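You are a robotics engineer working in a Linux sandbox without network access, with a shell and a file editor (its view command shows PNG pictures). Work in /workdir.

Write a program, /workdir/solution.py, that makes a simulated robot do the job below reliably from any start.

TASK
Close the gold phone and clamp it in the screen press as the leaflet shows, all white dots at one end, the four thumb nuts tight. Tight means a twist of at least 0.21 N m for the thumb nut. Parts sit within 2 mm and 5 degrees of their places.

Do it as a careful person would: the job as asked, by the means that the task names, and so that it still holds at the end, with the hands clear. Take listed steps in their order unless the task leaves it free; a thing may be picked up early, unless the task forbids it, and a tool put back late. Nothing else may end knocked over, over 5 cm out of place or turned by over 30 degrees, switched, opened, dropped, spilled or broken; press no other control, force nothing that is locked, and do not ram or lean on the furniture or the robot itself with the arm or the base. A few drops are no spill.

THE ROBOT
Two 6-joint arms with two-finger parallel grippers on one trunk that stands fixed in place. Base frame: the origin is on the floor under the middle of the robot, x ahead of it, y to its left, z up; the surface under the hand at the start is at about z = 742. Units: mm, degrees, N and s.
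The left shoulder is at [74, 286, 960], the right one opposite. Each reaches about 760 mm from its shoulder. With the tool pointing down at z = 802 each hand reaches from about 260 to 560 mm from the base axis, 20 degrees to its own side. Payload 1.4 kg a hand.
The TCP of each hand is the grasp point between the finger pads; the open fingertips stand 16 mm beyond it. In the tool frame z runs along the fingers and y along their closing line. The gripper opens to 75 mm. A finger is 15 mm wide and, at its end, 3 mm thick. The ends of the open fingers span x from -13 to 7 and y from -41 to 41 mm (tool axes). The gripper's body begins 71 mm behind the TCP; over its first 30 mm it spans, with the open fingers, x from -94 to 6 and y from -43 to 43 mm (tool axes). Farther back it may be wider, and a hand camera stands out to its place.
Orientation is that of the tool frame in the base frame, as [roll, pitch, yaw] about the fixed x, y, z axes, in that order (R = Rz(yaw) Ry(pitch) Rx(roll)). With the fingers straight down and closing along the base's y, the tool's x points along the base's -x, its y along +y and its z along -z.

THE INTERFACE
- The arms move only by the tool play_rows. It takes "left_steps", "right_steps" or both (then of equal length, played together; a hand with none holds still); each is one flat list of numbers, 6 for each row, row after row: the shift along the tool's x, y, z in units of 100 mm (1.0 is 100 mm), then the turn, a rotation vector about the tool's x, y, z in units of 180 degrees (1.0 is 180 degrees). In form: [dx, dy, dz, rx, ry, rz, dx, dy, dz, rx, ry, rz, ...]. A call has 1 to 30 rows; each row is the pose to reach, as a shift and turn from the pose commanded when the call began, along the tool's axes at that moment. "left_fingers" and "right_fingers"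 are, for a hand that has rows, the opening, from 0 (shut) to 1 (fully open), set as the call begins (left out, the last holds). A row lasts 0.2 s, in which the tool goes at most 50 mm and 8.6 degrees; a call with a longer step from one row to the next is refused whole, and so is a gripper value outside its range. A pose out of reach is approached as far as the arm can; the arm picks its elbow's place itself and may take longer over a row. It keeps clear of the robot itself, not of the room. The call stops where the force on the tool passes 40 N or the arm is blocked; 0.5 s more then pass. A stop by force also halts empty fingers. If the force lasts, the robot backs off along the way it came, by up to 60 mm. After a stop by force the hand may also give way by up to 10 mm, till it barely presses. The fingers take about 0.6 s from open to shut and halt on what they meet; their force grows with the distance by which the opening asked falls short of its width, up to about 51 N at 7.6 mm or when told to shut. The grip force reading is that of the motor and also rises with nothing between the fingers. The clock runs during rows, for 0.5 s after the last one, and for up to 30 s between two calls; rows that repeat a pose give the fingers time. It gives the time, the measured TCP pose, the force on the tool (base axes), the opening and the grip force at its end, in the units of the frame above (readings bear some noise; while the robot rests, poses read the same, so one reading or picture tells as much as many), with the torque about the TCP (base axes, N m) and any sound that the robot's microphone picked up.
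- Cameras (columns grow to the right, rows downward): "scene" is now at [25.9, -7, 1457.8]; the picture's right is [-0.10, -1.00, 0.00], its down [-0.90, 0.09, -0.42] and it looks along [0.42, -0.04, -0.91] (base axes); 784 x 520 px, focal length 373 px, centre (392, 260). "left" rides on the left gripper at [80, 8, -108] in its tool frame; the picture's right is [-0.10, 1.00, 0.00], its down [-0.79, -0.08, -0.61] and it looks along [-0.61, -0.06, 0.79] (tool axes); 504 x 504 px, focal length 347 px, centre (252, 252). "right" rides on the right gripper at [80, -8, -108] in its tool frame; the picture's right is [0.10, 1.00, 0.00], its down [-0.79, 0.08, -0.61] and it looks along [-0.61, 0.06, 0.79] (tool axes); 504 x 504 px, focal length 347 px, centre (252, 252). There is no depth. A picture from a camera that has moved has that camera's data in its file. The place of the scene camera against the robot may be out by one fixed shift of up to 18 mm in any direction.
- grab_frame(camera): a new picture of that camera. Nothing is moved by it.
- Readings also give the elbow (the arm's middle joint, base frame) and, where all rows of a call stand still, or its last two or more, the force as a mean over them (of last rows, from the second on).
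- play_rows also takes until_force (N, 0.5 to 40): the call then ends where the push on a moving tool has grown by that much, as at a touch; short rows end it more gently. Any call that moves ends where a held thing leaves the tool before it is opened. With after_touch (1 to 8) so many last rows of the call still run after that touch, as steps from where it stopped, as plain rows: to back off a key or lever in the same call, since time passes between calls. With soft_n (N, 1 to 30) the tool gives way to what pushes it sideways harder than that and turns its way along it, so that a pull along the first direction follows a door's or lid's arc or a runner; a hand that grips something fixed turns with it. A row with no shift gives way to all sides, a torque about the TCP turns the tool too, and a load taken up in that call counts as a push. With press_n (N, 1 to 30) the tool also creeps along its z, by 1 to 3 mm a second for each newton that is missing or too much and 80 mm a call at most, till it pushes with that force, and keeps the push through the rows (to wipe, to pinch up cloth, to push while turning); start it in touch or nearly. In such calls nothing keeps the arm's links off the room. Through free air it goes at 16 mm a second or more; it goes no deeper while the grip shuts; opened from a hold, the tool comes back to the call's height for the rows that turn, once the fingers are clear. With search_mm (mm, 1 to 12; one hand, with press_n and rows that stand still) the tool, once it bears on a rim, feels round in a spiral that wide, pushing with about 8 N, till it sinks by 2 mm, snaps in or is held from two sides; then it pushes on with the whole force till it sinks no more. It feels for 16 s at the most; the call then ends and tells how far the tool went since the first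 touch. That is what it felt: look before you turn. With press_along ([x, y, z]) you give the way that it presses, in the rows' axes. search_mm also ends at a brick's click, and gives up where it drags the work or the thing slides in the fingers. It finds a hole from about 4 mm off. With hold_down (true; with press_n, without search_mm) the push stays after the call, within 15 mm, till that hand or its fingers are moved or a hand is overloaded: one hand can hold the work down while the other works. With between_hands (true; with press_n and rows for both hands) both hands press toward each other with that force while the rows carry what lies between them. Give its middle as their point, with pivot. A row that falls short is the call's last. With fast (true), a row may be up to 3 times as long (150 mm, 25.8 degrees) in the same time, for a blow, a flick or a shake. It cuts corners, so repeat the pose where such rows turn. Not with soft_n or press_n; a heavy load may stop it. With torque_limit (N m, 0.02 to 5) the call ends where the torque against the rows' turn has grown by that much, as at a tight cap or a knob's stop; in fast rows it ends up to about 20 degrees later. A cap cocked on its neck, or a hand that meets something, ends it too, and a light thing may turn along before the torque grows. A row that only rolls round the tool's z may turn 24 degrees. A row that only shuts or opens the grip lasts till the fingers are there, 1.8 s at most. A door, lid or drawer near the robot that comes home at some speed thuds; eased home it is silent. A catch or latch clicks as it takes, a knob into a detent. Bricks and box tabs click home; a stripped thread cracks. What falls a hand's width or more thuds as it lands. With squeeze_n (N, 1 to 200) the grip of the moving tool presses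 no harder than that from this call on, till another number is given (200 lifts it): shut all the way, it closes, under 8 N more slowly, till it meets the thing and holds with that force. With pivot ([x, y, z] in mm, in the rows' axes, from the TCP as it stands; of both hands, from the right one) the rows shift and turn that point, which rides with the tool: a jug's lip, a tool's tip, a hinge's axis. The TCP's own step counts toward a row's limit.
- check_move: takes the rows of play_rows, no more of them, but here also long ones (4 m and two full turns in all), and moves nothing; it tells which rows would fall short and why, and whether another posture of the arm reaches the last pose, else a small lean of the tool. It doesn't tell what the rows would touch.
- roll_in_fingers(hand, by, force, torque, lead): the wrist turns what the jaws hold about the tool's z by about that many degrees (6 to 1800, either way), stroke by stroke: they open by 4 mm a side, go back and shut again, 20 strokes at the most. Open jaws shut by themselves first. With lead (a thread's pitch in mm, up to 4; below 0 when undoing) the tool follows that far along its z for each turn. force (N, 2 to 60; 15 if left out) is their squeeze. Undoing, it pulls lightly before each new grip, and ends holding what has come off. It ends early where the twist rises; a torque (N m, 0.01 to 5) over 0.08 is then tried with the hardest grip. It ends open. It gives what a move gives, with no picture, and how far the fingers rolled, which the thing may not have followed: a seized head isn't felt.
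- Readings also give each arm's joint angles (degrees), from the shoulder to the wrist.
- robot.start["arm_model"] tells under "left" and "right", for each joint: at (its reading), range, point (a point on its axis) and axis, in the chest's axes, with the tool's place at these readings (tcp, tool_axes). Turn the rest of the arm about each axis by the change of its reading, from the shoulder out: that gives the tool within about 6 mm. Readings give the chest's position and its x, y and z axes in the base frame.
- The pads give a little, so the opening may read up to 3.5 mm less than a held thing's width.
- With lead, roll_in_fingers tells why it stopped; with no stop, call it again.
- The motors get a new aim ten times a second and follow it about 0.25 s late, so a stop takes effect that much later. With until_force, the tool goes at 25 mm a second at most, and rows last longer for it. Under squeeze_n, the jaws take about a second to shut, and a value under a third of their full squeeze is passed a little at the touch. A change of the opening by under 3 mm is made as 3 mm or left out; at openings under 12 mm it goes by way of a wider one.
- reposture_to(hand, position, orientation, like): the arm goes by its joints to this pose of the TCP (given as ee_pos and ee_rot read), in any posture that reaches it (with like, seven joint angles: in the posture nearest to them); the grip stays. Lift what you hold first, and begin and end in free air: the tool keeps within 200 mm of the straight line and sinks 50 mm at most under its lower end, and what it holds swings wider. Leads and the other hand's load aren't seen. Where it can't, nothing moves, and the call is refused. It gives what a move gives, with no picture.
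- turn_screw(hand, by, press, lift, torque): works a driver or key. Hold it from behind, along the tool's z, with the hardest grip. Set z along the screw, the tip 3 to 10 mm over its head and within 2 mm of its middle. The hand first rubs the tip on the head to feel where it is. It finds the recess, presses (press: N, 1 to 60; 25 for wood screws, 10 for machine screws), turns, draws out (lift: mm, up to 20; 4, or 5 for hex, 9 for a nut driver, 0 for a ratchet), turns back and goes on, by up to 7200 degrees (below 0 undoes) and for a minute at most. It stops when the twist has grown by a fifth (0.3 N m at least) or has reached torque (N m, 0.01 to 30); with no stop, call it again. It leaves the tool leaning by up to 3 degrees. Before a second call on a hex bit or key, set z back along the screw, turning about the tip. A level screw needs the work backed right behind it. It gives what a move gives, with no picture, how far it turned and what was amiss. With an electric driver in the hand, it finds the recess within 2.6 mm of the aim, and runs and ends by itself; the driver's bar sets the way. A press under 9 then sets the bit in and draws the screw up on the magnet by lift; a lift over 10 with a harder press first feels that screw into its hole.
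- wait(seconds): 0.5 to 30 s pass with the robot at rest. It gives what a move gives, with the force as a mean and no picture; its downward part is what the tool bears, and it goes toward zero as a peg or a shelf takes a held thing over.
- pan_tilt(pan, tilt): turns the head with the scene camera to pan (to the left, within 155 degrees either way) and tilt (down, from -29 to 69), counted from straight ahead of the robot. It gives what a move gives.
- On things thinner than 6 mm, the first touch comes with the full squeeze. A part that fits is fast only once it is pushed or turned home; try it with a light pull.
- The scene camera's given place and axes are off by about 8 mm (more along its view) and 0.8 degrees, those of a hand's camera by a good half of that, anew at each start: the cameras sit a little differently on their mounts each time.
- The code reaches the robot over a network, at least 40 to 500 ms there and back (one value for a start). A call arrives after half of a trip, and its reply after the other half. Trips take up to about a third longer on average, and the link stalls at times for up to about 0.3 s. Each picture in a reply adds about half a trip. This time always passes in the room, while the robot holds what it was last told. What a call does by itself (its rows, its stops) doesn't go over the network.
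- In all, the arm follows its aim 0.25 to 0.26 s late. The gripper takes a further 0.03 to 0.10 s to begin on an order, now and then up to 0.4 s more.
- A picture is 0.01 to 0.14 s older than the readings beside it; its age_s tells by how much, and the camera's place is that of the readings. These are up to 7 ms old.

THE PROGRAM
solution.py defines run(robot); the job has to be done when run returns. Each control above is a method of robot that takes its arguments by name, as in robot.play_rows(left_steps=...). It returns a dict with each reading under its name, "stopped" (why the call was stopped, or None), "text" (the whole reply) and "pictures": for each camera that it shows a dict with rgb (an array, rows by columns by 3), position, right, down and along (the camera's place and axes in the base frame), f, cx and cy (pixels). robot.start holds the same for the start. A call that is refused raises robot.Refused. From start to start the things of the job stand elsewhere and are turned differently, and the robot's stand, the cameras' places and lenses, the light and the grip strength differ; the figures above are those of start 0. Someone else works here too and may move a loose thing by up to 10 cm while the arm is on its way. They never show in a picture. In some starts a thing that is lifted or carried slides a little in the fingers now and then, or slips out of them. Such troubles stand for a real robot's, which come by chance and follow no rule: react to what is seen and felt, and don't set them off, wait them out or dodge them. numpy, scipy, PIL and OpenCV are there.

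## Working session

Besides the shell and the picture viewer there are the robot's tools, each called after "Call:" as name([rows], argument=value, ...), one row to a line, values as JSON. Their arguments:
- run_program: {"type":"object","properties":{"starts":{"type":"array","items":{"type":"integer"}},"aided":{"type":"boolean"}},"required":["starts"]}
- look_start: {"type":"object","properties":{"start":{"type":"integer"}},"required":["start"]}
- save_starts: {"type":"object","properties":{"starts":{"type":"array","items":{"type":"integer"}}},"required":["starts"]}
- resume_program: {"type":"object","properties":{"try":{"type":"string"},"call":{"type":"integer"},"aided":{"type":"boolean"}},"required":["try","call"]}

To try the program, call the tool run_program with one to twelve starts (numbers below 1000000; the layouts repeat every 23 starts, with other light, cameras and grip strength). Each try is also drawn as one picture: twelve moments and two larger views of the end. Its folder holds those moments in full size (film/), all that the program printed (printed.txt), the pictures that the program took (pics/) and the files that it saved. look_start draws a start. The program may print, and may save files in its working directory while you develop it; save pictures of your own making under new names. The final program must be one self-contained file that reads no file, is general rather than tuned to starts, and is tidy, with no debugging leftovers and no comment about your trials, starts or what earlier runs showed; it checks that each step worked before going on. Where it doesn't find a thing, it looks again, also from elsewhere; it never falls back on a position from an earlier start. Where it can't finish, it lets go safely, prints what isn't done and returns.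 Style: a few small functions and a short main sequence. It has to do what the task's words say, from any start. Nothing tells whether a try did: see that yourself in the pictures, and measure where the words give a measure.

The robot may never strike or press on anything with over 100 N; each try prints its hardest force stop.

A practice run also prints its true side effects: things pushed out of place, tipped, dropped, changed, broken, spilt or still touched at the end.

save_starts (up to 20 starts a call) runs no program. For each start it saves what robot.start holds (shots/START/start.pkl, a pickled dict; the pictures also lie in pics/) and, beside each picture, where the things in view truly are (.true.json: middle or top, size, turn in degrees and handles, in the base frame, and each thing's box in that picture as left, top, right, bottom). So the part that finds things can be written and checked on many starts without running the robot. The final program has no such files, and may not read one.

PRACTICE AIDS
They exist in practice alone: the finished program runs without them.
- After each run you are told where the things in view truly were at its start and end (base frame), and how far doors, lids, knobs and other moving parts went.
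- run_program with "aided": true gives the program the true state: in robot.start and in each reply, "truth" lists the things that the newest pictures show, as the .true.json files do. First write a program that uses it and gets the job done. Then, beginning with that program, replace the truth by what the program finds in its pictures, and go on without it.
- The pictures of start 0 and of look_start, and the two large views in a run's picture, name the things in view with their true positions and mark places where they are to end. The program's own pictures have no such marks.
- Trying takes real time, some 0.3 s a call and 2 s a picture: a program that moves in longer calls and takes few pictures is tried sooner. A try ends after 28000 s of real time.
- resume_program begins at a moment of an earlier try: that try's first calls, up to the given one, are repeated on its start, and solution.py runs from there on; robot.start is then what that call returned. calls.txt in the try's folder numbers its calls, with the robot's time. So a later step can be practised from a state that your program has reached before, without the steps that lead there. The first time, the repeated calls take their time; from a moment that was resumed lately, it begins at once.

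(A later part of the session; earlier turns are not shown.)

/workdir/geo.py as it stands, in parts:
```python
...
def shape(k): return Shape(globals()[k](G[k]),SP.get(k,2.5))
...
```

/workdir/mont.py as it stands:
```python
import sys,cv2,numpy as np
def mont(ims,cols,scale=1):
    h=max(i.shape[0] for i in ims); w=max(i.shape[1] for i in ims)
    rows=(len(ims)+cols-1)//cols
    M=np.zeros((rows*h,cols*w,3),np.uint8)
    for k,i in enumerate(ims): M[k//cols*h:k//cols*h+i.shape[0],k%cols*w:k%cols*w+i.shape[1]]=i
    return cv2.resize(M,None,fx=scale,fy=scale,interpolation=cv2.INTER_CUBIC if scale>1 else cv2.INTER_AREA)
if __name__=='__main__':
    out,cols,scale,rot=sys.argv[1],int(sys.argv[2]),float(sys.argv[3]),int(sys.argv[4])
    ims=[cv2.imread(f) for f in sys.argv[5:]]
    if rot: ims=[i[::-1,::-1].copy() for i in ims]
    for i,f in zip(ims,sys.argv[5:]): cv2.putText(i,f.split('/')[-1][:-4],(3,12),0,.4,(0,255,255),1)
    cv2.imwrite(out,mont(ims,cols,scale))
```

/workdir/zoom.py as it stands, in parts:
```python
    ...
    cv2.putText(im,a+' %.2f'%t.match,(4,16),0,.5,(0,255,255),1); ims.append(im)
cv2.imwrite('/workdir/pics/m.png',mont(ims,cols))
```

Call:
run_program(starts=[100,101,102,103,104,105,106,107,108,109,110,111], aided=false)

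```text
start 100: the program ran to its end; ended at 1461 s after 793 calls; force stops 0; side effects: none; picture: runs/050_start100/film.png
truly, at the start (base frame, mm): screen press base middle [428.0, 255.0, 770.0], turned -56.0 degrees; pressing pad middle [357.0, 147.0, 744.0], turned -48.0 degrees; open gold phone middle [544.0, 153.0, 745.0], turned 38.0 degrees; small logic board middle [457.0, -118.0, 744.0], turned 22.0 degrees; narrow silver battery middle [350.0, 9.0, 744.0], turned 62.0 degrees; small phone screen middle [609.0, 92.0, 751.0], turned 45.0 degrees; pressing pad middle [269.0, 120.0, 744.0], turned -45.0 degrees; press plate middle [295.0, 384.0, 756.0], turned 46.0 degrees; thumb nut middle [466.0, 69.0, 749.0], turned -64.0 degrees; thumb nut middle [415.0, -29.0, 749.0], turned -167.0 degrees; thumb nut middle [467.0, 0.0, 749.0], turned -146.0 degrees; thumb nut middle [212.0, 239.0, 749.0], turned 91.0 degrees; tablet battery middle [219.0, 481.0, 745.0], turned -45.0 degrees; press leaflet middle [671.0, 364.0, 873.0], turned -45.0 degrees
truly, at the end (base frame, mm): screen press base middle [428.0, 255.0, 770.0], turned -56.0 degrees; press plate middle [427.0, 255.0, 791.0], turned 124.0 degrees; thumb nut middle [505.0, 221.0, 790.0], turned 121.0 degrees; thumb nut middle [425.0, 340.0, 790.0], turned -127.0 degrees; thumb nut middle [351.0, 290.0, 790.0], turned -116.0 degrees; thumb nut middle [430.0, 171.0, 790.0], turned -65.0 degrees; tablet battery middle [219.0, 481.0, 745.0], turned -45.0 degrees; tablet battery middle [163.0, 537.0, 745.0], turned -45.0 degrees; open tablet middle [21.0, 643.0, 755.0], turned -45.0 degrees; tablet leaflet middle [183.0, 805.0, 873.0], turned -45.0 degrees

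start 101: the program ran to its end; ended at 1915 s after 1147 calls; force stops 0; side effects: none; picture: runs/050_start101/film.png
truly, at the start (base frame, mm): screen press base middle [542.0, 121.0, 770.0], turned 32.0 degrees; pressing pad middle [265.0, 124.0, 744.0], turned -45.0 degrees; open gold phone middle [654.0, 39.0, 745.0], turned 45.0 degrees; small logic board middle [455.0, 26.0, 744.0], turned 175.0 degrees; narrow silver battery middle [464.0, -58.0, 744.0], turned -23.0 degrees; small phone screen middle [718.0, -25.0, 751.0], turned 45.0 degrees; pressing pad middle [375.0, 14.0, 744.0], turned -45.0 degrees; press plate middle [420.0, 253.0, 756.0], turned 42.0 degrees; thumb nut middle [492.0, -20.0, 749.0], turned -69.0 degrees; thumb nut middle [528.0, -108.0, 749.0], turned -5.0 degrees; thumb nut middle [583.0, -40.0, 749.0], turned -135.0 degrees; thumb nut middle [370.0, 119.0, 749.0], turned -55.0 degrees; tablet battery middle [325.0, 375.0, 745.0], turned -45.0 degrees; tablet main board middle [223.0, 329.0, 751.0], turned -45.0 degrees; shield can middle [194.0, 251.0, 744.0], turned -45.0 degrees; tablet battery middle [269.0, 431.0, 745.0], turned -45.0 degrees
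truly, at the end (base frame, mm): screen press base middle [542.0, 121.0, 770.0], turned 32.0 degrees; press plate middle [543.0, 120.0, 791.0], turned 32.0 degrees; thumb nut middle [505.0, 44.0, 790.0], turned -77.0 degrees; thumb nut middle [627.0, 120.0, 790.0], turned 15.0 degrees; thumb nut middle [458.0, 121.0, 790.0], turned -159.0 degrees; thumb nut middle [580.0, 197.0, 790.0], turned 81.0 degrees; tablet main board middle [223.0, 329.0, 751.0], turned -45.0 degrees; tablet battery middle [269.0, 431.0, 745.0], turned -45.0 degrees; tablet battery middle [325.0, 375.0, 745.0], turned -45.0 degrees; shield can middle [194.0, 251.0, 744.0], turned -45.0 degrees; open tablet middle [127.0, 537.0, 755.0], turned -45.0 degrees; tablet leaflet middle [289.0, 699.0, 873.0], turned -45.0 degrees

start 102: the program ran to its end; ended at 1384 s after 898 calls; force stops 0; side effects: none; picture: runs/050_start102/film.png
truly, at the start (base frame, mm): screen press base middle [507.0, 141.0, 770.0], turned 59.0 degrees; pressing pad middle [236.0, 171.0, 744.0], turned -43.0 degrees; open gold phone middle [619.0, 74.0, 745.0], turned 45.0 degrees; small logic board middle [518.0, -152.0, 744.0], turned 46.0 degrees; narrow silver battery middle [473.0, -95.0, 744.0], turned -140.0 degrees; small phone screen middle [674.0, 15.0, 751.0], turned 47.0 degrees; pressing pad middle [348.0, 63.0, 744.0], turned -55.0 degrees; press plate middle [424.0, 315.0, 756.0], turned -46.0 degrees; thumb nut middle [422.0, -20.0, 749.0], turned -28.0 degrees; thumb nut middle [563.0, -6.0, 749.0], turned 127.0 degrees; thumb nut middle [548.0, -102.0, 749.0], turned 105.0 degrees; thumb nut middle [347.0, 183.0, 749.0], turned 68.0 degrees; tablet main board middle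 [187.0, 364.0, 751.0], turned -45.0 degrees; tablet battery middle [290.0, 410.0, 745.0], turned -45.0 degrees; tablet battery middle [233.0, 467.0, 745.0], turned -45.0 degrees
truly, at the end (base frame, mm): screen press base middle [507.0, 141.0, 770.0], turned 59.0 degrees; press plate middle [506.0, 141.0, 791.0], turned -122.0 degrees; thumb nut middle [431.0, 103.0, 790.0], turned -49.0 degrees; thumb nut middle [508.0, 57.0, 790.0], turned 147.0 degrees; thumb nut middle [583.0, 180.0, 790.0], turned 120.0 degrees; thumb nut middle [506.0, 226.0, 790.0], turned 46.0 degrees; tablet main board middle [187.0, 364.0, 751.0], turned -45.0 degrees; tablet battery middle [233.0, 467.0, 745.0], turned -45.0 degrees; tablet battery middle [290.0, 410.0, 745.0], turned -45.0 degrees; open tablet middle [92.0, 573.0, 755.0], turned -45.0 degrees; tablet leaflet middle [254.0, 734.0, 873.0], turned -45.0 degrees

start 103: the program ran to its end; ended at 1338 s after 909 calls; force stops 0; side effects: none; picture: runs/050_start103/film.png
truly, at the start (base frame, mm): screen press base middle [494.0, 177.0, 770.0], turned -46.0 degrees; pressing pad middle [229.0, 161.0, 744.0], turned -41.0 degrees; open gold phone middle [619.0, 70.0, 745.0], turned 49.0 degrees; small logic board middle [537.0, -143.0, 744.0], turned 17.0 degrees; narrow silver battery middle [444.0, -35.0, 744.0], turned -38.0 degrees; small phone screen middle [674.0, 12.0, 751.0], turned 44.0 degrees; pressing pad middle [352.0, 44.0, 744.0], turned -115.0 degrees; press plate middle [368.0, 307.0, 756.0], turned 45.0 degrees; thumb nut middle [530.0, -2.0, 749.0], turned 47.0 degrees; thumb nut middle [496.0, -99.0, 749.0], turned -145.0 degrees; thumb nut middle [599.0, -62.0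, 749.0], turned 158.0 degrees; thumb nut middle [309.0, 186.0, 749.0], turned -26.0 degrees; tablet battery middle [290.0, 410.0, 745.0], turned -45.0 degrees; tablet main board middle [187.0, 364.0, 751.0], turned -45.0 degrees; tablet battery middle [233.0, 467.0, 745.0], turned -45.0 degrees; press leaflet middle [691.0, 334.0, 873.0], turned -44.0 degrees
truly, at the end (base frame, mm): screen press base middle [494.0, 178.0, 770.0], turned -46.0 degrees; press plate middle [494.0, 178.0, 791.0], turned 134.0 degrees; thumb nut middle [476.0, 261.0, 790.0], turned 44.0 degrees; thumb nut middle [411.0, 198.0, 790.0], turned -144.0 degrees; thumb nut middle [512.0, 95.0, 790.0], turned 163.0 degrees; thumb nut middle [576.0, 157.0, 790.0], turned -40.0 degrees; tablet main board middle [187.0, 364.0, 751.0], turned -45.0 degrees; tablet battery middle [233.0, 467.0, 745.0], turned -45.0 degrees; tablet battery middle [290.0, 410.0, 745.0], turned -45.0 degrees; open tablet middle [92.0, 573.0, 755.0], turned -45.0 degrees; tablet leaflet middle [254.0, 734.0, 873.0], turned -45.0 degrees

start 104: the program ran to its end; ended at 2226 s after 1384 calls; force stops 0; side effects: none; picture: runs/050_start104/film.png
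truly, at the start (base frame, mm): screen press base middle [508.0, 122.0, 770.0], turned -50.0 degrees; pressing pad middle [257.0, 107.0, 744.0], turned -34.0 degrees; open gold phone middle [610.0, 22.0, 745.0], turned 46.0 degrees; small logic board middle [433.0, -5.0, 744.0], turned -133.0 degrees; narrow silver battery middle [447.0, -93.0, 744.0], turned -127.0 degrees; small phone screen middle [676.0, -59.0, 751.0], turned 49.0 degrees; pressing pad middle [341.0, -19.0, 744.0], turned -43.0 degrees; press plate middle [366.0, 219.0, 756.0], turned 43.0 degrees; thumb nut middle [487.0, -144.0, 749.0], turned -11.0 degrees; thumb nut middle [581.0, -139.0, 749.0], turned 44.0 degrees; thumb nut middle [629.0, -190.0, 747.0], turned 60.0 degrees; thumb nut middle [403.0, 36.0, 749.0], turned -137.0 degrees; tablet main board middle [187.0, 293.0, 751.0], turned -45.0 degrees; tablet battery middle [290.0, 339.0, 745.0], turned -45.0 degrees; tablet battery middle [233.0, 396.0, 745.0], turned -45.0 degrees; press leaflet middle [629.0, 319.0, 873.0], turned -45.0 degrees
truly, at the end (base frame, mm): screen press base middle [507.0, 122.0, 770.0], turned -50.0 degrees; press plate middle [508.0, 122.0, 791.0], turned -51.0 degrees; thumb nut middle [427.0, 148.0, 790.0], turned 9.0 degrees; thumb nut middle [496.0, 206.0, 790.0], turned 98.0 degrees; thumb nut middle [519.0, 38.0, 790.0], turned 70.0 degrees; thumb nut middle [588.0, 95.0, 790.0], turned -154.0 degrees; tablet battery middle [233.0, 396.0, 745.0], turned -45.0 degrees; tablet main board middle [187.0, 293.0, 751.0], turned -45.0 degrees; open tablet middle [92.0, 502.0, 755.0], turned -45.0 degrees; tablet battery middle [290.0, 339.0, 745.0], turned -45.0 degrees; tablet leaflet middle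 [254.0, 664.0, 873.0], turned -45.0 degrees

start 105: the program ran to its end; ended at 1323 s after 709 calls; force stops 0; side effects: none; picture: runs/050_start105/film.png
truly, at the start (base frame, mm): screen press base middle [469.0, 211.0, 770.0], turned -13.0 degrees; pressing pad middle [203.0, 186.0, 744.0], turned -44.0 degrees; open gold phone middle [596.0, 106.0, 745.0], turned 49.0 degrees; small logic board middle [387.0, 96.0, 744.0], turned 94.0 degrees; narrow silver battery middle [298.0, 188.0, 744.0], turned 137.0 degrees; small phone screen middle [647.0, 46.0, 751.0], turned 45.0 degrees; pressing pad middle [325.0, 85.0, 744.0], turned -66.0 degrees; press plate middle [325.0, 339.0, 756.0], turned 47.0 degrees; thumb nut middle [532.0, 18.0, 749.0], turned 9.0 degrees; thumb nut middle [439.0, 56.0, 749.0], turned -54.0 degrees; thumb nut middle [521.0, -163.0, 747.0], turned 107.0 degrees; thumb nut middle [240.0, 247.0, 749.0], turned 143.0 degrees; tablet battery middle [255.0, 445.0, 745.0], turned -45.0 degrees; tablet main board middle [152.0, 400.0, 751.0], turned -45.0 degrees; tablet battery middle [198.0, 502.0, 745.0], turned -45.0 degrees; press leaflet middle [674.0, 342.0, 873.0], turned -45.0 degrees
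truly, at the end (base frame, mm): screen press base middle [469.0, 212.0, 770.0], turned -13.0 degrees; pressing pad middle [469.0, 211.0, 760.0], turned -13.0 degrees; press plate middle [469.0, 211.0, 791.0], turned 167.0 degrees; thumb nut middle [389.0, 183.0, 791.0], turned -124.0 degrees; thumb nut middle [549.0, 240.0, 791.0], turned -21.0 degrees; thumb nut middle [521.0, -163.0, 747.0], turned 107.0 degrees; thumb nut middle [409.0, 271.0, 791.0], turned 95.0 degrees; tablet main board middle [152.0, 400.0, 751.0], turned -45.0 degrees; tablet battery middle [255.0, 445.0, 745.0], turned -45.0 degrees; tablet battery middle [198.0, 502.0, 745.0], turned -45.0 degrees; open tablet middle [57.0, 608.0, 755.0], turned -45.0 degrees; tablet speaker middle [-67.0, 527.0, 745.0], turned -45.0 degrees; tablet leaflet middle [218.0, 770.0, 873.0], turned -45.0 degrees
Stopped: the left arm: stopped in row 3 (left hand): the held thing left the tool; the commanded pose is now the measured one. Not done: a nut, a nut, tightening the nuts

start 106: the program ran to its end; ended at 1717 s after 1018 calls; force stops 0; side effects: none; picture: runs/050_start106/film.png
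truly, at the start (base frame, mm): screen press base middle [479.0, 247.0, 770.0], turned -44.0 degrees; pressing pad middle [230.0, 230.0, 744.0], turned -45.0 degrees; open gold phone middle [623.0, 148.0, 745.0], turned 52.0 degrees; small logic board middle [600.0, -56.0, 744.0], turned 128.0 degrees; narrow silver battery middle [520.0, -47.0, 744.0], turned 68.0 degrees; small phone screen middle [681.0, 86.0, 751.0], turned 46.0 degrees; pressing pad middle [363.0, 138.0, 744.0], turned -64.0 degrees; press plate middle [367.0, 374.0, 756.0], turned 44.0 degrees; thumb nut middle [490.0, 42.0, 749.0], turned 110.0 degrees; thumb nut middle [537.0, 92.0, 749.0], turned -32.0 degrees; thumb nut middle [565.0, 41.0, 749.0], turned 112.0 degrees; thumb nut middle [288.0, 266.0, 749.0], turned -170.0 degrees; tablet main board middle [187.0, 435.0, 751.0], turned -45.0 degrees; tablet battery middle [290.0, 481.0, 745.0], turned -45.0 degrees; tablet battery middle [233.0, 537.0, 745.0], turned -45.0 degrees; press leaflet middle [711.0, 348.0, 873.0], turned -46.0 degrees
truly, at the end (base frame, mm): screen press base middle [479.0, 247.0, 770.0], turned -44.0 degrees; press plate middle [478.0, 247.0, 791.0], turned 136.0 degrees; thumb nut middle [562.0, 229.0, 790.0], turned 107.0 degrees; thumb nut middle [396.0, 265.0, 790.0], turned 123.0 degrees; thumb nut middle [459.0, 330.0, 790.0], turned 134.0 degrees; thumb nut middle [499.0, 165.0, 790.0], turned 16.0 degrees; tablet main board middle [187.0, 435.0, 751.0], turned -45.0 degrees; tablet battery middle [290.0, 481.0, 745.0], turned -45.0 degrees; tablet battery middle [233.0, 537.0, 745.0], turned -45.0 degrees; antenna block middle [11.0, 520.0, 745.0], turned -45.0 degrees; open tablet middle [92.0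, 643.0, 755.0], turned -45.0 degrees; tablet speaker middle [-32.0, 562.0, 745.0], turned -45.0 degrees; tablet leaflet middle [254.0, 805.0, 873.0], turned -45.0 degrees

start 107: the program ran to its end; ended at 1520 s after 881 calls; force stops 0; side effects: none; picture: runs/050_start107/film.png
truly, at the start (base frame, mm): screen press base middle [497.0, 195.0, 770.0], turned -51.0 degrees; pressing pad middle [259.0, 150.0, 744.0], turned -60.0 degrees; open gold phone middle [595.0, 57.0, 745.0], turned 42.0 degrees; small logic board middle [465.0, 39.0, 744.0], turned 92.0 degrees; narrow silver battery middle [439.0, -69.0, 744.0], turned -32.0 degrees; small phone screen middle [674.0, 15.0, 751.0], turned 49.0 degrees; pressing pad middle [351.0, 21.0, 744.0], turned -72.0 degrees; press plate middle [368.0, 304.0, 756.0], turned 45.0 degrees; thumb nut middle [595.0, -65.0, 749.0], turned -150.0 degrees; thumb nut middle [509.0, -56.0, 749.0], turned -24.0 degrees; thumb nut middle [529.0, -124.0, 749.0], turned 53.0 degrees; thumb nut middle [413.0, 114.0, 749.0], turned 41.0 degrees; tablet battery middle [290.0, 410.0, 745.0], turned -45.0 degrees; tablet main board middle [187.0, 364.0, 751.0], turned -45.0 degrees; tablet battery middle [233.0, 467.0, 745.0], turned -45.0 degrees; press leaflet middle [649.0, 351.0, 873.0], turned -46.0 degrees
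truly, at the end (base frame, mm): screen press base middle [497.0, 195.0, 770.0], turned -51.0 degrees; pressing pad middle [497.0, 195.0, 760.0], turned -51.0 degrees; press plate middle [498.0, 194.0, 791.0], turned 128.0 degrees; thumb nut middle [507.0, 110.0, 790.0], turned -152.0 degrees; thumb nut middle [417.0, 223.0, 790.0], turned -18.0 degrees; thumb nut middle [488.0, 279.0, 790.0], turned 85.0 degrees; thumb nut middle [578.0, 167.0, 790.0], turned 24.0 degrees; tablet main board middle [187.0, 364.0, 751.0], turned -45.0 degrees; tablet battery middle [233.0, 467.0, 745.0], turned -45.0 degrees; tablet battery middle [290.0, 410.0, 745.0], turned -45.0 degrees; open tablet middle [92.0, 573.0, 755.0], turned -45.0 degrees; tablet leaflet middle [254.0, 734.0, 873.0], turned -45.0 degrees

start 108: the program ran to its end; ended at 1754 s after 964 calls; force stops 0; side effects: none; picture: runs/050_start108/film.png
truly, at the start (base frame, mm): screen press base middle [493.0, 152.0, 770.0], turned -43.0 degrees; pressing pad middle [407.0, -23.0, 744.0], turned 44.0 degrees; open gold phone middle [619.0, 74.0, 745.0], turned 45.0 degrees; small logic board middle [427.0, -111.0, 744.0], turned 62.0 degrees; narrow silver battery middle [492.0, -55.0, 744.0], turned -47.0 degrees; small phone screen middle [682.0, 11.0, 751.0], turned 45.0 degrees; pressing pad middle [353.0, 90.0, 744.0], turned 109.0 degrees; press plate middle [368.0, 304.0, 756.0], turned 45.0 degrees; thumb nut middle [542.0, -4.0, 749.0], turned -175.0 degrees; thumb nut middle [525.0, -117.0, 749.0], turned 50.0 degrees; thumb nut middle [605.0, -106.0, 749.0], turned 43.0 degrees; thumb nut middle [277.0, 206.0, 749.0], turned 166.0 degrees; tablet main board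 middle [187.0, 364.0, 751.0], turned -45.0 degrees; tablet battery middle [290.0, 410.0, 745.0], turned -45.0 degrees; tablet battery middle [233.0, 467.0, 745.0], turned -45.0 degrees
truly, at the end (base frame, mm): screen press base middle [493.0, 152.0, 770.0], turned -43.0 degrees; press plate middle [493.0, 151.0, 791.0], turned 137.0 degrees; thumb nut middle [577.0, 136.0, 790.0], turned -179.0 degrees; thumb nut middle [410.0, 168.0, 790.0], turned 55.0 degrees; thumb nut middle [516.0, 70.0, 790.0], turned 63.0 degrees; thumb nut middle [471.0, 234.0, 790.0], turned 160.0 degrees; tablet main board middle [187.0, 364.0, 751.0], turned -45.0 degrees; tablet battery middle [233.0, 467.0, 745.0], turned -45.0 degrees; tablet battery middle [290.0, 410.0, 745.0], turned -45.0 degrees; open tablet middle [92.0, 573.0, 755.0], turned -45.0 degrees; tablet leaflet middle [254.0, 734.0, 873.0], turned -45.0 degrees

start 109: the program ran to its end; ended at 1350 s after 846 calls; force stops 0; side effects: none; picture: runs/050_start109/film.png
truly, at the start (base frame, mm): screen press base middle [493.0, 228.0, 770.0], turned -43.0 degrees; pressing pad middle [269.0, 192.0, 744.0], turned -40.0 degrees; open gold phone middle [618.0, 155.0, 745.0], turned 48.0 degrees; small logic board middle [434.0, 56.0, 744.0], turned -23.0 degrees; narrow silver battery middle [562.0, -43.0, 744.0], turned 151.0 degrees; small phone screen middle [682.0, 81.0, 751.0], turned 45.0 degrees; pressing pad middle [385.0, 128.0, 744.0], turned 41.0 degrees; press plate middle [398.0, 381.0, 756.0], turned -130.0 degrees; thumb nut middle [447.0, -11.0, 749.0], turned 46.0 degrees; thumb nut middle [528.0, 66.0, 749.0], turned -37.0 degrees; thumb nut middle [505.0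, 4.0, 749.0], turned 146.0 degrees; thumb nut middle [260.0, 317.0, 749.0], turned -166.0 degrees; tablet main board middle [187.0, 435.0, 751.0], turned -45.0 degrees; tablet battery middle [290.0, 481.0, 745.0], turned -45.0 degrees; tablet battery middle [233.0, 537.0, 745.0], turned -45.0 degrees; antenna block middle [11.0, 520.0, 745.0], turned -45.0 degrees
truly, at the end (base frame, mm): screen press base middle [493.0, 228.0, 770.0], turned -43.0 degrees; press plate middle [492.0, 228.0, 791.0], turned -43.0 degrees; thumb nut middle [576.0, 212.0, 790.0], turned 37.0 degrees; thumb nut middle [410.0, 244.0, 790.0], turned -28.0 degrees; thumb nut middle [471.0, 310.0, 790.0], turned 174.0 degrees; thumb nut middle [515.0, 146.0, 790.0], turned -77.0 degrees; tablet main board middle [187.0, 435.0, 751.0], turned -45.0 degrees; tablet battery middle [290.0, 481.0, 745.0], turned -45.0 degrees; tablet battery middle [233.0, 537.0, 745.0], turned -45.0 degrees; open tablet middle [92.0, 643.0, 755.0], turned -45.0 degrees; tablet leaflet middle [254.0, 805.0, 873.0], turned -45.0 degrees

start 110: the program ran to its end; ended at 1609 s after 866 calls; force stops 0; side effects: none; picture: runs/050_start110/film.png
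truly, at the start (base frame, mm): screen press base middle [503.0, 272.0, 770.0], turned 116.0 degrees; pressing pad middle [230.0, 230.0, 744.0], turned -45.0 degrees; open gold phone middle [624.0, 154.0, 745.0], turned 40.0 degrees; small logic board middle [533.0, -112.0, 744.0], turned 162.0 degrees; narrow silver battery middle [453.0, 46.0, 744.0], turned -58.0 degrees; small phone screen middle [674.0, 84.0, 751.0], turned 43.0 degrees; pressing pad middle [378.0, 159.0, 744.0], turned -87.0 degrees; press plate middle [355.0, 384.0, 756.0], turned 47.0 degrees; thumb nut middle [537.0, 75.0, 749.0], turned 83.0 degrees; thumb nut middle [565.0, -12.0, 749.0], turned -167.0 degrees; thumb nut middle [490.0, -71.0, 749.0], turned 88.0 degrees; thumb nut middle [287.0, 276.0, 749.0], turned -70.0 degrees; tablet battery middle [290.0, 481.0, 745.0], turned -45.0 degrees; press leaflet middle [603.0, 460.0, 873.0], turned -45.0 degrees; tablet main board middle [187.0, 435.0, 751.0], turned -45.0 degrees
truly, at the end (base frame, mm): screen press base middle [503.0, 271.0, 770.0], turned 116.0 degrees; press plate middle [504.0, 272.0, 791.0], turned 116.0 degrees; thumb nut middle [575.0, 226.0, 790.0], turned 90.0 degrees; thumb nut middle [513.0, 356.0, 790.0], turned -153.0 degrees; thumb nut middle [494.0, 187.0, 790.0], turned 101.0 degrees; thumb nut middle [432.0, 317.0, 790.0], turned 167.0 degrees; tablet main board middle [187.0, 435.0, 751.0], turned -45.0 degrees; tablet battery middle [290.0, 481.0, 745.0], turned -45.0 degrees; tablet battery middle [233.0, 537.0, 745.0], turned -45.0 degrees; antenna block middle [11.0, 520.0, 745.0], turned -45.0 degrees; open tablet middle [92.0, 643.0, 755.0], turned -45.0 degrees; tablet speaker middle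 [-32.0, 562.0, 745.0], turned -45.0 degrees; press leaflet middle [603.0, 460.0, 873.0], turned -45.0 degrees

start 111: the program ran to its end; ended at 1378 s after 831 calls; force stops 0; side effects: none; picture: runs/050_start111/film.png
truly, at the start (base frame, mm): screen press base middle [463.0, 196.0, 770.0], turned 143.0 degrees; pressing pad middle [208.0, 180.0, 744.0], turned -47.0 degrees; open gold phone middle [594.0, 116.0, 745.0], turned 44.0 degrees; small logic board middle [506.0, -94.0, 744.0], turned 79.0 degrees; narrow silver battery middle [434.0, -26.0, 744.0], turned 161.0 degrees; small phone screen middle [643.0, 54.0, 751.0], turned 45.0 degrees; pressing pad middle [360.0, 80.0, 744.0], turned -173.0 degrees; press plate middle [341.0, 330.0, 756.0], turned 49.0 degrees; thumb nut middle [457.0, 30.0, 749.0], turned -124.0 degrees; thumb nut middle [503.0, 2.0, 749.0], turned -143.0 degrees; thumb nut middle [578.0, -22.0, 749.0], turned 152.0 degrees; thumb nut middle [249.0, 240.0, 749.0], turned -109.0 degrees; tablet main board middle [152.0, 400.0, 751.0], turned -45.0 degrees; tablet battery middle [255.0, 445.0, 745.0], turned -45.0 degrees; press leaflet middle [581.0, 404.0, 873.0], turned -44.0 degrees; tablet battery middle [198.0, 502.0, 745.0], turned -45.0 degrees
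truly, at the end (base frame, mm): screen press base middle [463.0, 196.0, 770.0], turned 142.0 degrees; press plate middle [462.0, 195.0, 791.0], turned 142.0 degrees; thumb nut middle [378.0, 204.0, 790.0], turned 100.0 degrees; thumb nut middle [547.0, 188.0, 790.0], turned -139.0 degrees; thumb nut middle [492.0, 117.0, 790.0], turned 162.0 degrees; thumb nut middle [433.0, 276.0, 790.0], turned -107.0 degrees; tablet main board middle [152.0, 400.0, 751.0], turned -45.0 degrees; tablet battery middle [255.0, 445.0, 745.0], turned -45.0 degrees; tablet battery middle [198.0, 502.0, 745.0], turned -45.0 degrees; open tablet middle [57.0, 608.0, 755.0], turned -45.0 degrees; tablet leaflet middle [218.0, 770.0, 873.0], turned -45.0 degrees; press leaflet middle [581.0, 404.0, 873.0], turned -44.0 degrees
```

```bash
cd /workdir; cp solution.py final_v1.py; ls runs/050_start105; grep -n -i "stopped\|left the tool" runs/050_start105/calls.txt | cut -c1-200; tail -75 runs/050_start105/calls.txt | cut -c1-170
```

```text
calls.txt
film
film.png
pics
printed.txt
solution.py
635 1176.4 s pan_tilt
636 1177.8 s wait
637 1178.1 s grab_frame
638 1179.8 s play_rows
639 1183.6 s play_rows
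640 1183.9 s grab_frame
641 1186.4 s play_rows
642 1190.9 s play_rows
643 1192.2 s wait
644 1194.3 s play_rows
645 1195.7 s play_rows
646 1197.5 s wait
647 1198.6 s reposture_to
648 1202.8 s play_rows
649 1204.1 s pan_tilt
650 1205.4 s wait
651 1205.8 s grab_frame
652 1207.4 s play_rows
653 1211.3 s play_rows
654 1211.6 s grab_frame
655 1214.1 s play_rows
656 1219.1 s play_rows
657 1220.4 s wait
658 1222.4 s play_rows
659 1223.9 s play_rows
660 1225.7 s wait
661 1226.7 s reposture_to
662 1230.9 s play_rows
663 1232.2 s pan_tilt
664 1233.6 s wait
665 1233.9 s grab_frame
666 1235.6 s play_rows
667 1239.4 s play_rows
668 1239.7 s grab_frame
669 1242.2 s play_rows
670 1245.9 s play_rows
671 1247.2 s wait
672 1249.2 s play_rows
673 1250.6 s play_rows
674 1252.5 s wait
675 1253.5 s reposture_to
676 1257.5 s play_rows
677 1258.8 s pan_tilt
678 1260.1 s wait
679 1260.4 s grab_frame
680 1262.1 s play_rows
681 1266.0 s play_rows
682 1266.3 s grab_frame
683 1268.8 s play_rows
684 1272.5 s play_rows
685 1273.8 s wait
686 1275.8 s play_rows
687 1277.2 s play_rows
688 1279.0 s wait
689 1280.0 s reposture_to
690 1284.1 s play_rows
691 1285.4 s pan_tilt
692 1286.8 s wait
693 1287.0 s grab_frame
694 1288.7 s play_rows
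695 1292.7 s play_rows
696 1293.0 s grab_frame
697 1295.6 s play_rows
698 1300.2 s play_rows
699 1301.5 s play_rows
700 1304.9 s play_rows
701 1308.5 s play_rows
702 1308.8 s grab_frame
703 1311.0 s play_rows
704 1312.3 s wait
705 1314.3 s play_rows
706 1315.7 s play_rows
707 1317.5 s wait
708 1318.6 s reposture_to
709 1322.5 s play_rows
```

```bash
cd /workdir && for d in runs/050_start*; do echo $d $(grep -c -i "stopped" $d/calls.txt); done; grep -h "TROUBLE.*held thing" runs/04[0-4]_start*/log.txt | wc -l; for d in runs/0[34]*_start*; do [ -f $d/log.txt ] && grep -B3 "TROUBLE.*held thing" $d/log.txt | grep -q "stroke" && echo $d $(grep -B3 "TROUBLE.*held thing" $d/log.txt | grep -c "] stroke "); done
```

```text
runs/050_start100 0
runs/050_start101 0
runs/050_start102 0
runs/050_start103 0
runs/050_start104 0
runs/050_start105 0
runs/050_start106 0
runs/050_start107 0
runs/050_start108 0
runs/050_start109 0
runs/050_start110 0
runs/050_start111 0
16
runs/038_start60 4
runs/043_start70 2
```

```bash
cd /workdir && sed -n 590,636p runs/050_start105/calls.txt | awk '{printf "%s %s %s | ", $1,$2,$4}'; echo; ls runs/050_start105/pics/*.png | tail -32 | xargs -n1 basename | tr '\n' ' '; cat > pv.py <<'EOF'
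"""pv.py run cols scale first last (indices in the sorted list of pictures; negative from the end)"""
import sys,glob,cv2,os
from mont import mont
run,cols,scale,a,b=sys.argv[1],int(sys.argv[2]),float(sys.argv[3]),int(sys.argv[4]),int(sys.argv[5])
F=sorted(glob.glob(f'runs/{run}/pics/*.png'),key=lambda f:int(os.path.basename(f).split('_')[0])); ims=[]
for f in F[a:b or None]:
    im=cv2.imread(f); s=scale*504/im.shape[1]; im=cv2.resize(im,None,fx=s,fy=s,interpolation=cv2.INTER_AREA)
    cv2.putText(im,os.path.basename(f)[:-4],(4,16),0,.6,(0,255,255),2); ims.append(im)
cv2.imwrite('pics/m.png',mont(ims,cols))
EOF
python3 pv.py 050_start105 5 0.75 -20 0
```

```text
590 1066.4 play_rows | 591 1067.8 play_rows | 592 1069.4 play_rows | 593 1069.7 grab_frame | 594 1071.5 play_rows | 595 1072.9 play_rows | 596 1074.3 play_rows | 597 1074.7 grab_frame | 598 1076.5 play_rows | 599 1077.8 play_rows | 600 1079.3 play_rows | 601 1080.7 play_rows | 602 1082.1 play_rows | 603 1082.4 grab_frame | 604 1084.9 play_rows | 605 1086.3 play_rows | 606 1086.6 grab_frame | 607 1088.3 play_rows | 608 1092.8 play_rows | 609 1093.1 grab_frame | 610 1095.6 play_rows | 611 1097.2 play_rows | 612 1103.0 play_rows | 613 1106.2 play_rows | 614 1110.2 play_rows | 615 1113.5 play_rows | 616 1117.7 play_rows | 617 1121.0 play_rows | 618 1125.1 play_rows | 619 1128.3 play_rows | 620 1132.3 play_rows | 621 1135.8 play_rows | 622 1139.8 play_rows | 623 1143.2 play_rows | 624 1147.2 play_rows | 625 1150.4 play_rows | 626 1154.4 play_rows | 627 1157.7 play_rows | 628 1162.7 play_rows | 629 1164.0 wait | 630 1166.0 play_rows | 631 1167.5 play_rows | 632 1169.3 wait | 633 1170.3 reposture_to | 634 1175.2 play_rows | 635 1176.4 pan_tilt | 636 1177.8 wait | 
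531_left.png 566_left.png 570_left.png 572_left.png 577_left.png 580_left.png 582_left.png 589_left.png 592_left.png 595_left.png 618_left.png 623_left.png 625_left.png 629_left.png 632_left.png 634_left.png 648_left.png 652_left.png 659_left.png 662_left.png 665_left.png 694_scene.png 697_left.png 708_scene.png 711_left.png 722_scene.png 725_left.png 736_scene.png 739_left.png 750_scene.png 753_left.png 759_left.png 
```

View /workdir/pics/m.png

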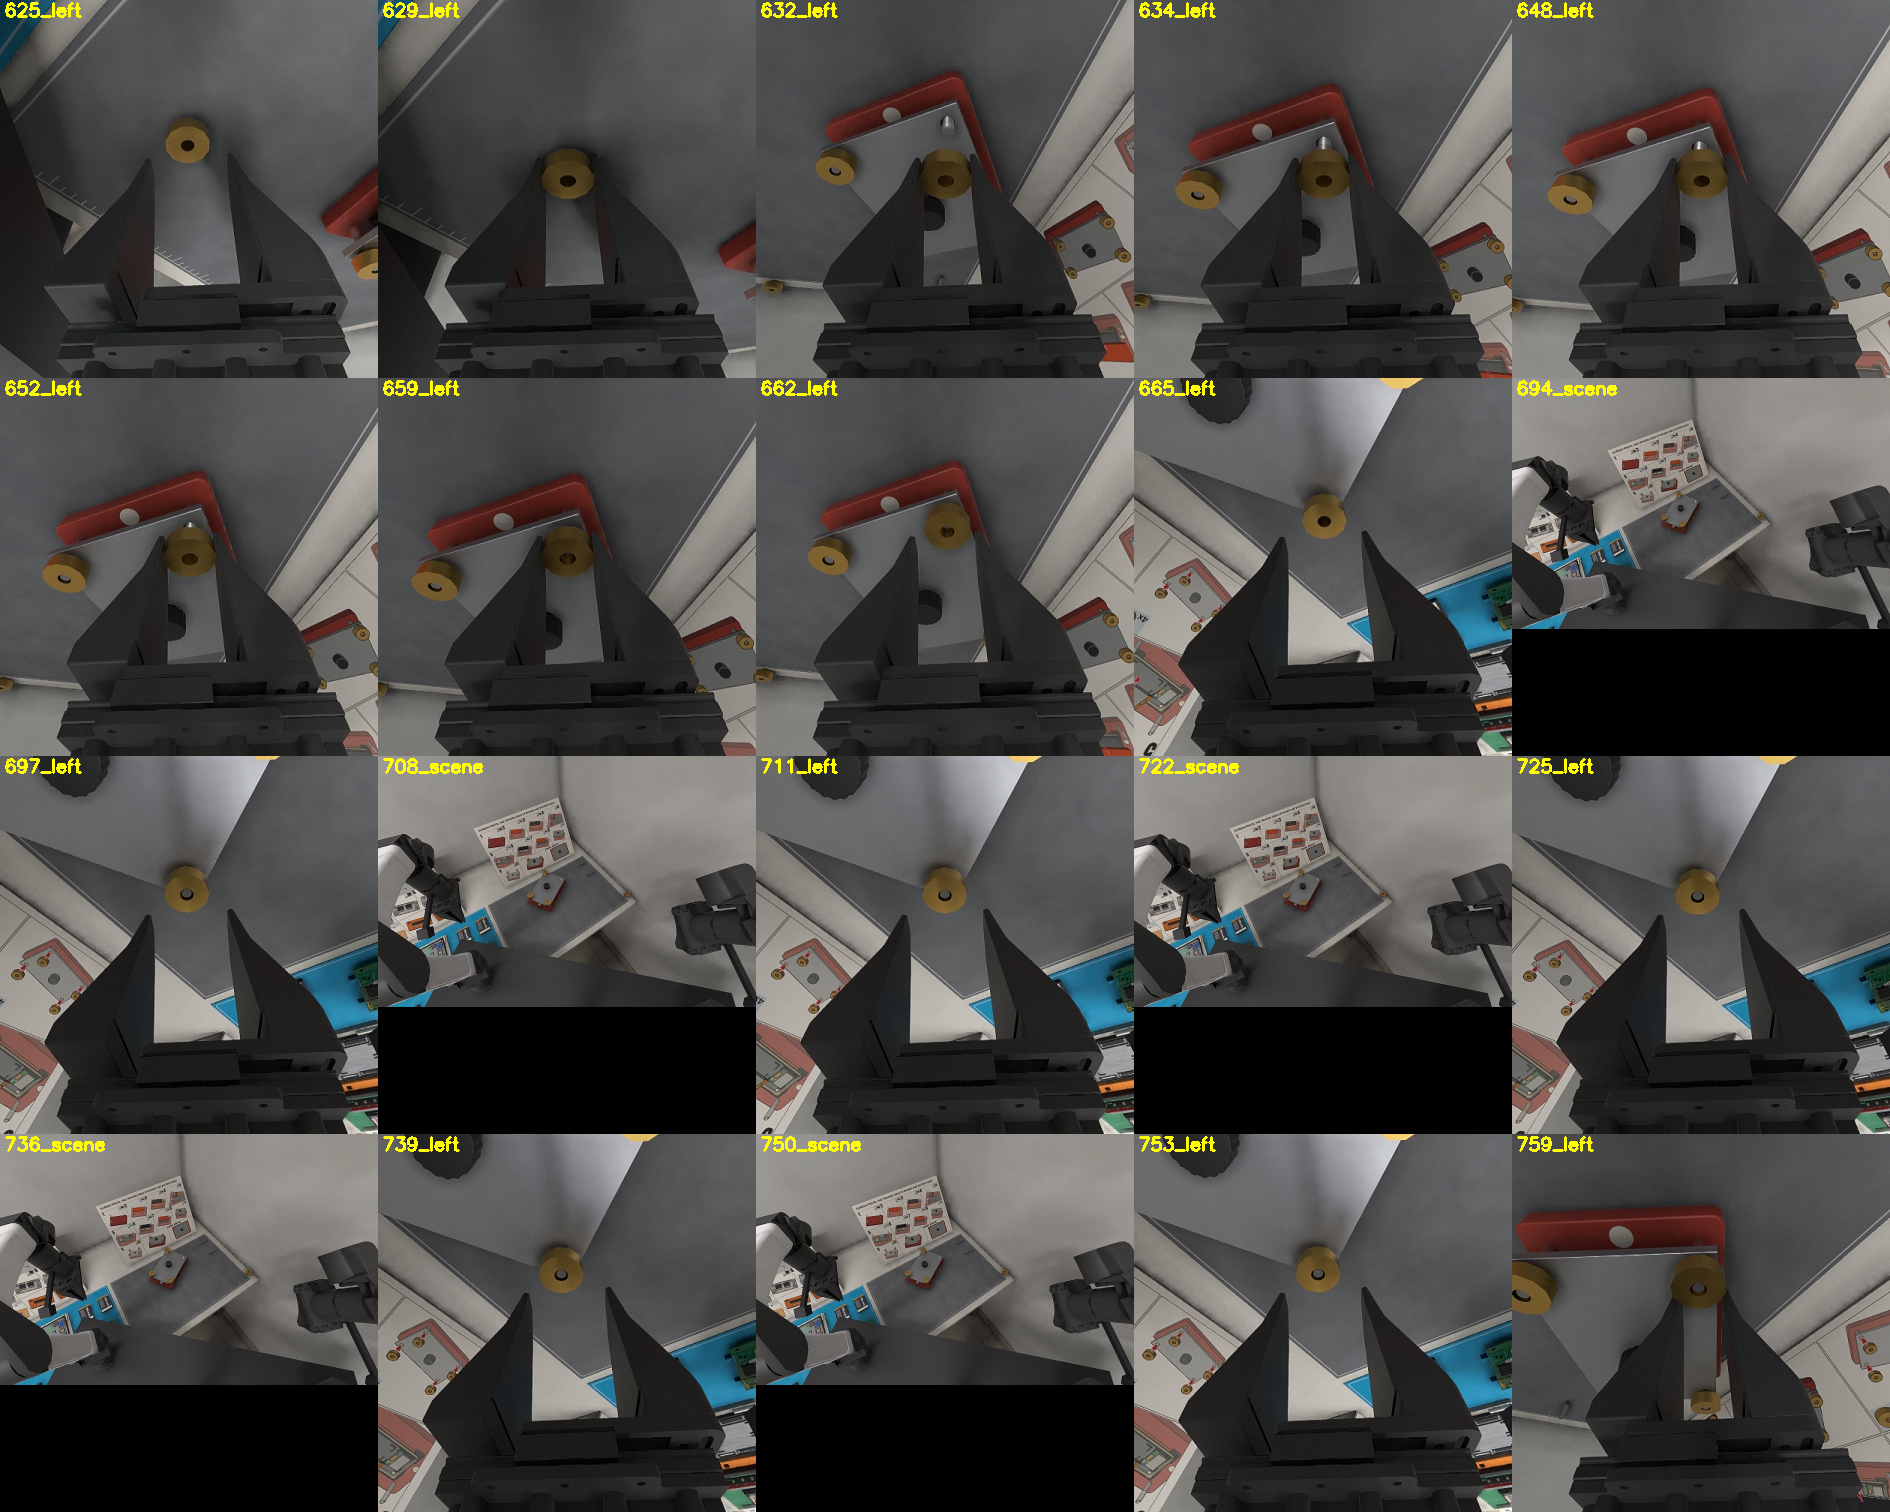

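```bash
cd /workdir && grep -E "\] stroke|TROUBLE|behind" runs/038_start60/log.txt | cut -c1-190 | grep -B14 -A6 TROUBLE | head -60; python3 - <<'EOF'
import glob,re,numpy as np
for d in sorted(glob.glob('/workdir/runs/04[34]_start*')):
    out=[];cur=None
    for l in open(d+'/log.txt'):
        if '] strokes' in l:
            w=l.split(); cur=[w[4][0],int(w[5]),float(w[6]),[]]; out.append(cur)
        elif '] stroke ' in l:
            v=[float(x) for x in re.findall(r'-?\d+\.?\d*(?:e-?\d+)?',l.split('] stroke ')[1])]
            cur[3].append(v[:10])
    print(d[-11:],' | '.join('%s%d l%.0f op%.1f m%.0f z%.0f'%(s,n,le,np.array(v)[:,2].min(),np.linalg.norm(np.array(v)[:,4:6],axis=1).max(),np.array(v)[:,6].min()) for s,n,le,v in out if v))
EOF
```

```text
[228 411s] TROUBLE the screen is not where it was
[381 640s] strokes 0.05 left 31 8.00
[386 655s] stroke 225.00 225.94 27.00 0.02 [ 0.37  0.78 -0.91  0.21 -0.07 -0.06] true yaw -82 z 797 [790.0, 805.0] plate [479.0, 247.0] 136 [777.0, 806.0]
[390 665s] stroke 225.00 451.92 26.90 -0.05 [ 0.26 -0.09 -1.23  0.05 -0.32 -0.02] true yaw 52 z 796 [789.0, 804.0] plate [479.0, 247.0] 136 [777.0, 806.0]
[393 674s] stroke 225.00 677.82 26.80 0.01 [-1.58  1.63  0.17  0.32  0.1  -0.1 ] true yaw -174 z 796 [788.0, 803.0] plate [479.0, 247.0] 136 [777.0, 806.0]
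[396 683s] stroke 225.00 903.29 26.80 -0.02 [ 0.89 -0.61 -0.8   0.05 -0.32 -0.52] true yaw -39 z 795 [787.0, 802.0] plate [479.0, 247.0] 136 [777.0, 806.0]
[400 693s] stroke 225.00 1129.01 26.70 -0.05 [-0.33  0.73 -0.31  0.34 -0.03 -0.28] true yaw 95 z 794 [786.0, 802.0] plate [479.0, 247.0] 136 [777.0, 806.0]
[403 702s] stroke 225.00 1354.62 26.50 -0.01 [ 0.63 -0.52 -0.42 -0.05 -0.49 -0.39] true yaw -133 z 793 [786.0, 801.0] plate [479.0, 247.0] 136 [777.0, 806.0]
[406 711s] stroke 225.00 1580.41 25.50 0.03 [ 2.26  0.56 -1.21  0.08 -0.45 -0.21] true yaw -5 z 792 [785.0, 800.0] plate [479.0, 247.0] 136 [777.0, 806.0]
[411 723s] stroke 225.00 1806.40 25.60 -0.02 [ 0.83  0.7   2.53  0.25 -0.56 -0.01] true yaw 129 z 792 [784.0, 799.0] plate [479.0, 247.0] 136 [777.0, 806.0]
[416 734s] stroke 225.00 2031.85 25.60 0.01 [ 2.39  0.12  0.16 -0.13 -0.79 -0.56] true yaw -96 z 791 [783.0, 798.0] plate [479.0, 248.0] 136 [775.0, 811.0]
[421 745s] stroke 113.15 2145.60 25.50 0.04 [-1.37  2.28  1.31  0.54 -0.03 -0.4 ] true yaw 151 z 790 [783.0, 798.0] plate [479.0, 248.0] 136 [775.0, 813.0]
[422 745s]   behind 0.77 0.85
[453 792s] strokes 0.04 left 31 8.00
[458 806s] stroke 225.00 225.17 25.60 0.00 [-0.58 -1.04 -0.62  0.09 -0.2  -0.83] true yaw 133 z 797 [790.0, 805.0] plate [479.0, 249.0] 136 [775.0, 813.0]
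[460 813s] stroke 225.00 449.96 25.60 0.06 [ 1.43  0.35 -0.31  0.25 -0.52 -1.21] true yaw -91 z 796 [789.0, 804.0] plate [479.0, 249.0] 136 [775.0, 812.0]
[462 821s] stroke 225.00 674.47 26.30 0.09 [ 0.13 -0.86  0.38 -0.32 -0.32 -1.49] true yaw 140 z 796 [789.0, 804.0] plate [479.0, 248.0] 136 [775.0, 812.0]
[464 828s] stroke 225.00 674.47 2.00 -0.06 [ -7.41  17.76  -1.71   5.31  -0.51 -54.73] true yaw 107 z 796 [788.0, 803.0] plate [479.0, 248.0] 136 [775.0, 811.0]
[464 828s] TROUBLE the left arm: stopped in row 9 (left hand): the held thing left the tool; the commanded pose is now the measured one
[467 833s] strokes 0.04 left 31 8.00
[473 848s] stroke 225.00 674.47 0.00 -0.07 [ -21.28    1.79   -3.41    4.94    3.31 -106.6 ] true yaw 94 z 796 [788.0, 803.0] plate [479.0, 248.0] 136 [775.0, 811.0]
[473 848s] TROUBLE the left arm: stopped in row 7 (left hand): the held thing left the tool; the commanded pose is now the measured one
[476 852s] strokes 0.04 left 31 8.00
[484 869s] stroke 225.00 900.51 25.50 -0.14 [ 1.24  1.28 -1.01  0.51 -0.27  0.04] true yaw 85 z 796 [788.0, 803.0] plate [479.0, 248.0] 136 [775.0, 811.0]
[488 879s] stroke 225.00 900.51 0.00 -0.11 [-10.19  10.49  -2.29   4.3    0.55 -74.13] true yaw 73 z 796 [788.0, 803.0] plate [479.0, 248.0] 136 [775.0, 811.0]
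[488 879s] TROUBLE the left arm: stopped in row 8 (left hand): the held thing left the tool; the commanded pose is now the measured one
[491 884s] strokes 0.04 left 31 8.00
[496 896s] stroke 225.00 900.51 0.30 -0.09 [ -15.26   -2.21   -2.65    3.57    3.41 -129.11] true yaw 73 z 796 [788.0, 803.0] plate [479.0, 248.0] 136 [775.0, 811.0]
[496 896s] TROUBLE the left arm: stopped in row 6 (left hand): the held thing left the tool; the commanded pose is now the measured one
043_start69 l19 l32 op25.1 m3 z-7 | l25 l8 op25.4 m3 z-2 | l25 l8 op25.4 m4 z-3 | r25 l8 op27.0 m4 z-2
043_start70 l19 l32 op25.2 m2 z-1 | l19 l32 op0.0 m54 z-9 | l19 l32 op25.2 m2 z1 | l19 l32 op0.0 m56 z-4
043_start72 l13 l32 op25.2 m5 z-6 | l31 l8 op27.0 m3 z-1 | l25 l16 op25.4 m2 z-0 | l19 l24 op25.4 m2 z-3
043_start73 l13 l32 op25.3 m4 z-2 | l31 l8 op25.5 m4 z-2 | l31 l8 op25.5 m5 z-3 | l7 l32 op25.3 m4 z-2
043_start74 l31 l8 op25.5 m3 z-1 | l19 l24 op25.1 m2 z-2 | l31 l8 op25.5 m3 z-2 | l31 l8 op25.3 m3 z-2
043_start75 l31 l8 op25.5 m3 z-1 | l31 l8 op25.5 m3 z-1 | l31 l8 op25.5 m2 z-1 | l31 l8 op25.5 m3 z-3
043_start76 l19 l16 op25.3 m2 z-1 | r31 l8 op25.3 m3 z-2 | l31 l8 op27.1 m3 z-2 | r31 l8 op25.3 m4 z-3
043_start77 l31 l8 op27.1 m3 z-2 | l31 l8 op25.3 m2 z-2 | l31 l8 op25.5 m2 z-2 | l31 l8 op25.5 m3 z-2
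043_start78 l19 l24 op25.2 m4 z-1 | l25 l16 op25.2 m3 z-2 | l31 l8 op25.6 m3 z-1 | l7 l32 op25.2 m4 z-2
043_start79 l31 l8 op25.3 m3 z-3 | l25 l16 op25.2 m3 z-1 | l31 l8 op25.3 m3 z-2 | l19 l24 op25.3 m2 z-1
043_start82 l25 l16 op25.4 m4 z-1 | l25 l8 op25.4 m2 z-2 | l31 l8 op25.4 m4 z-1 | l31 l8 op25.4 m3 z-4
043_start83 l31 l8 op25.6 m4 z-4 | l31 l8 op25.4 m3 z-2 | l31 l8 op25.6 m4 z-2 | l31 l8 op25.6 m3 z-3
044_start80 
044_start81 l7 l32 op25.1 m3 z-3 | l25 l8 op25.5 m4 z-1 | l25 l8 op25.5 m3 z-3 | l13 l32 op25.1 m2 z-2
044_start84 l19 l24 op25.3 m4 z-2 | l31 l8 op25.3 m3 z-1 | l25 l8 op27.2 m4 z-3 | l31 l8 op25.5 m4 z-1
044_start85 l19 l32 op25.1 m2 z-0 | l31 l8 op25.4 m4 z-2 | l31 l8 op25.4 m3 z-3 | l25 l16 op25.4 m3 z-1
044_start86 l19 l24 op25.4 m3 z-2 | l31 l8 op25.4 m3 z-2 | l25 l8 op25.4 m3 z-2 | l25 l8 op25.5 m3 z-3
044_start87 l31 l8 op26.7 m4 z-2 | l19 l16 op25.4 m3 z-3 | l31 l8 op25.4 m3 z-2 | l25 l16 op25.4 m2 z-1
044_start88 l31 l8 op25.5 m3 z-1 | l31 l8 op25.5 m3 z-2 | l31 l8 op25.5 m3 z-2 | l31 l8 op25.5 m3 z-3
044_start89 l7 l32 op25.2 m4 z-2 | l31 l8 op25.5 m3 z-2 | l25 l8 op25.5 m3 z-2 | l13 l32 op25.2 m3 z-2
044_start90 l7 l32 op25.1 m8 z-3 | l31 l8 op26.7 m3 z-2 | l25 l8 op25.4 m3 z-3 | r19 l24 op25.4 m3 z-4
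044_start91 l7 l32 op25.3 m5 z-3 | l31 l8 op25.5 m4 z-2 | l25 l8 op25.4 m3 z-3 | r13 l32 op25.2 m4 z-5
044_start93 l13 l32 op25.3 m3 z-3 | l31 l8 op25.5 m3 z-1 | l31 l8 op25.5 m3 z-2 | l19 l32 op25.1 m4 z-2
044_start94 l25 l8 op25.5 m2 z-2 | l25 l8 op25.5 m4 z-2 | l25 l8 op25.5 m3 z-2 | l25 l8 op25.5 m3 z-2
```

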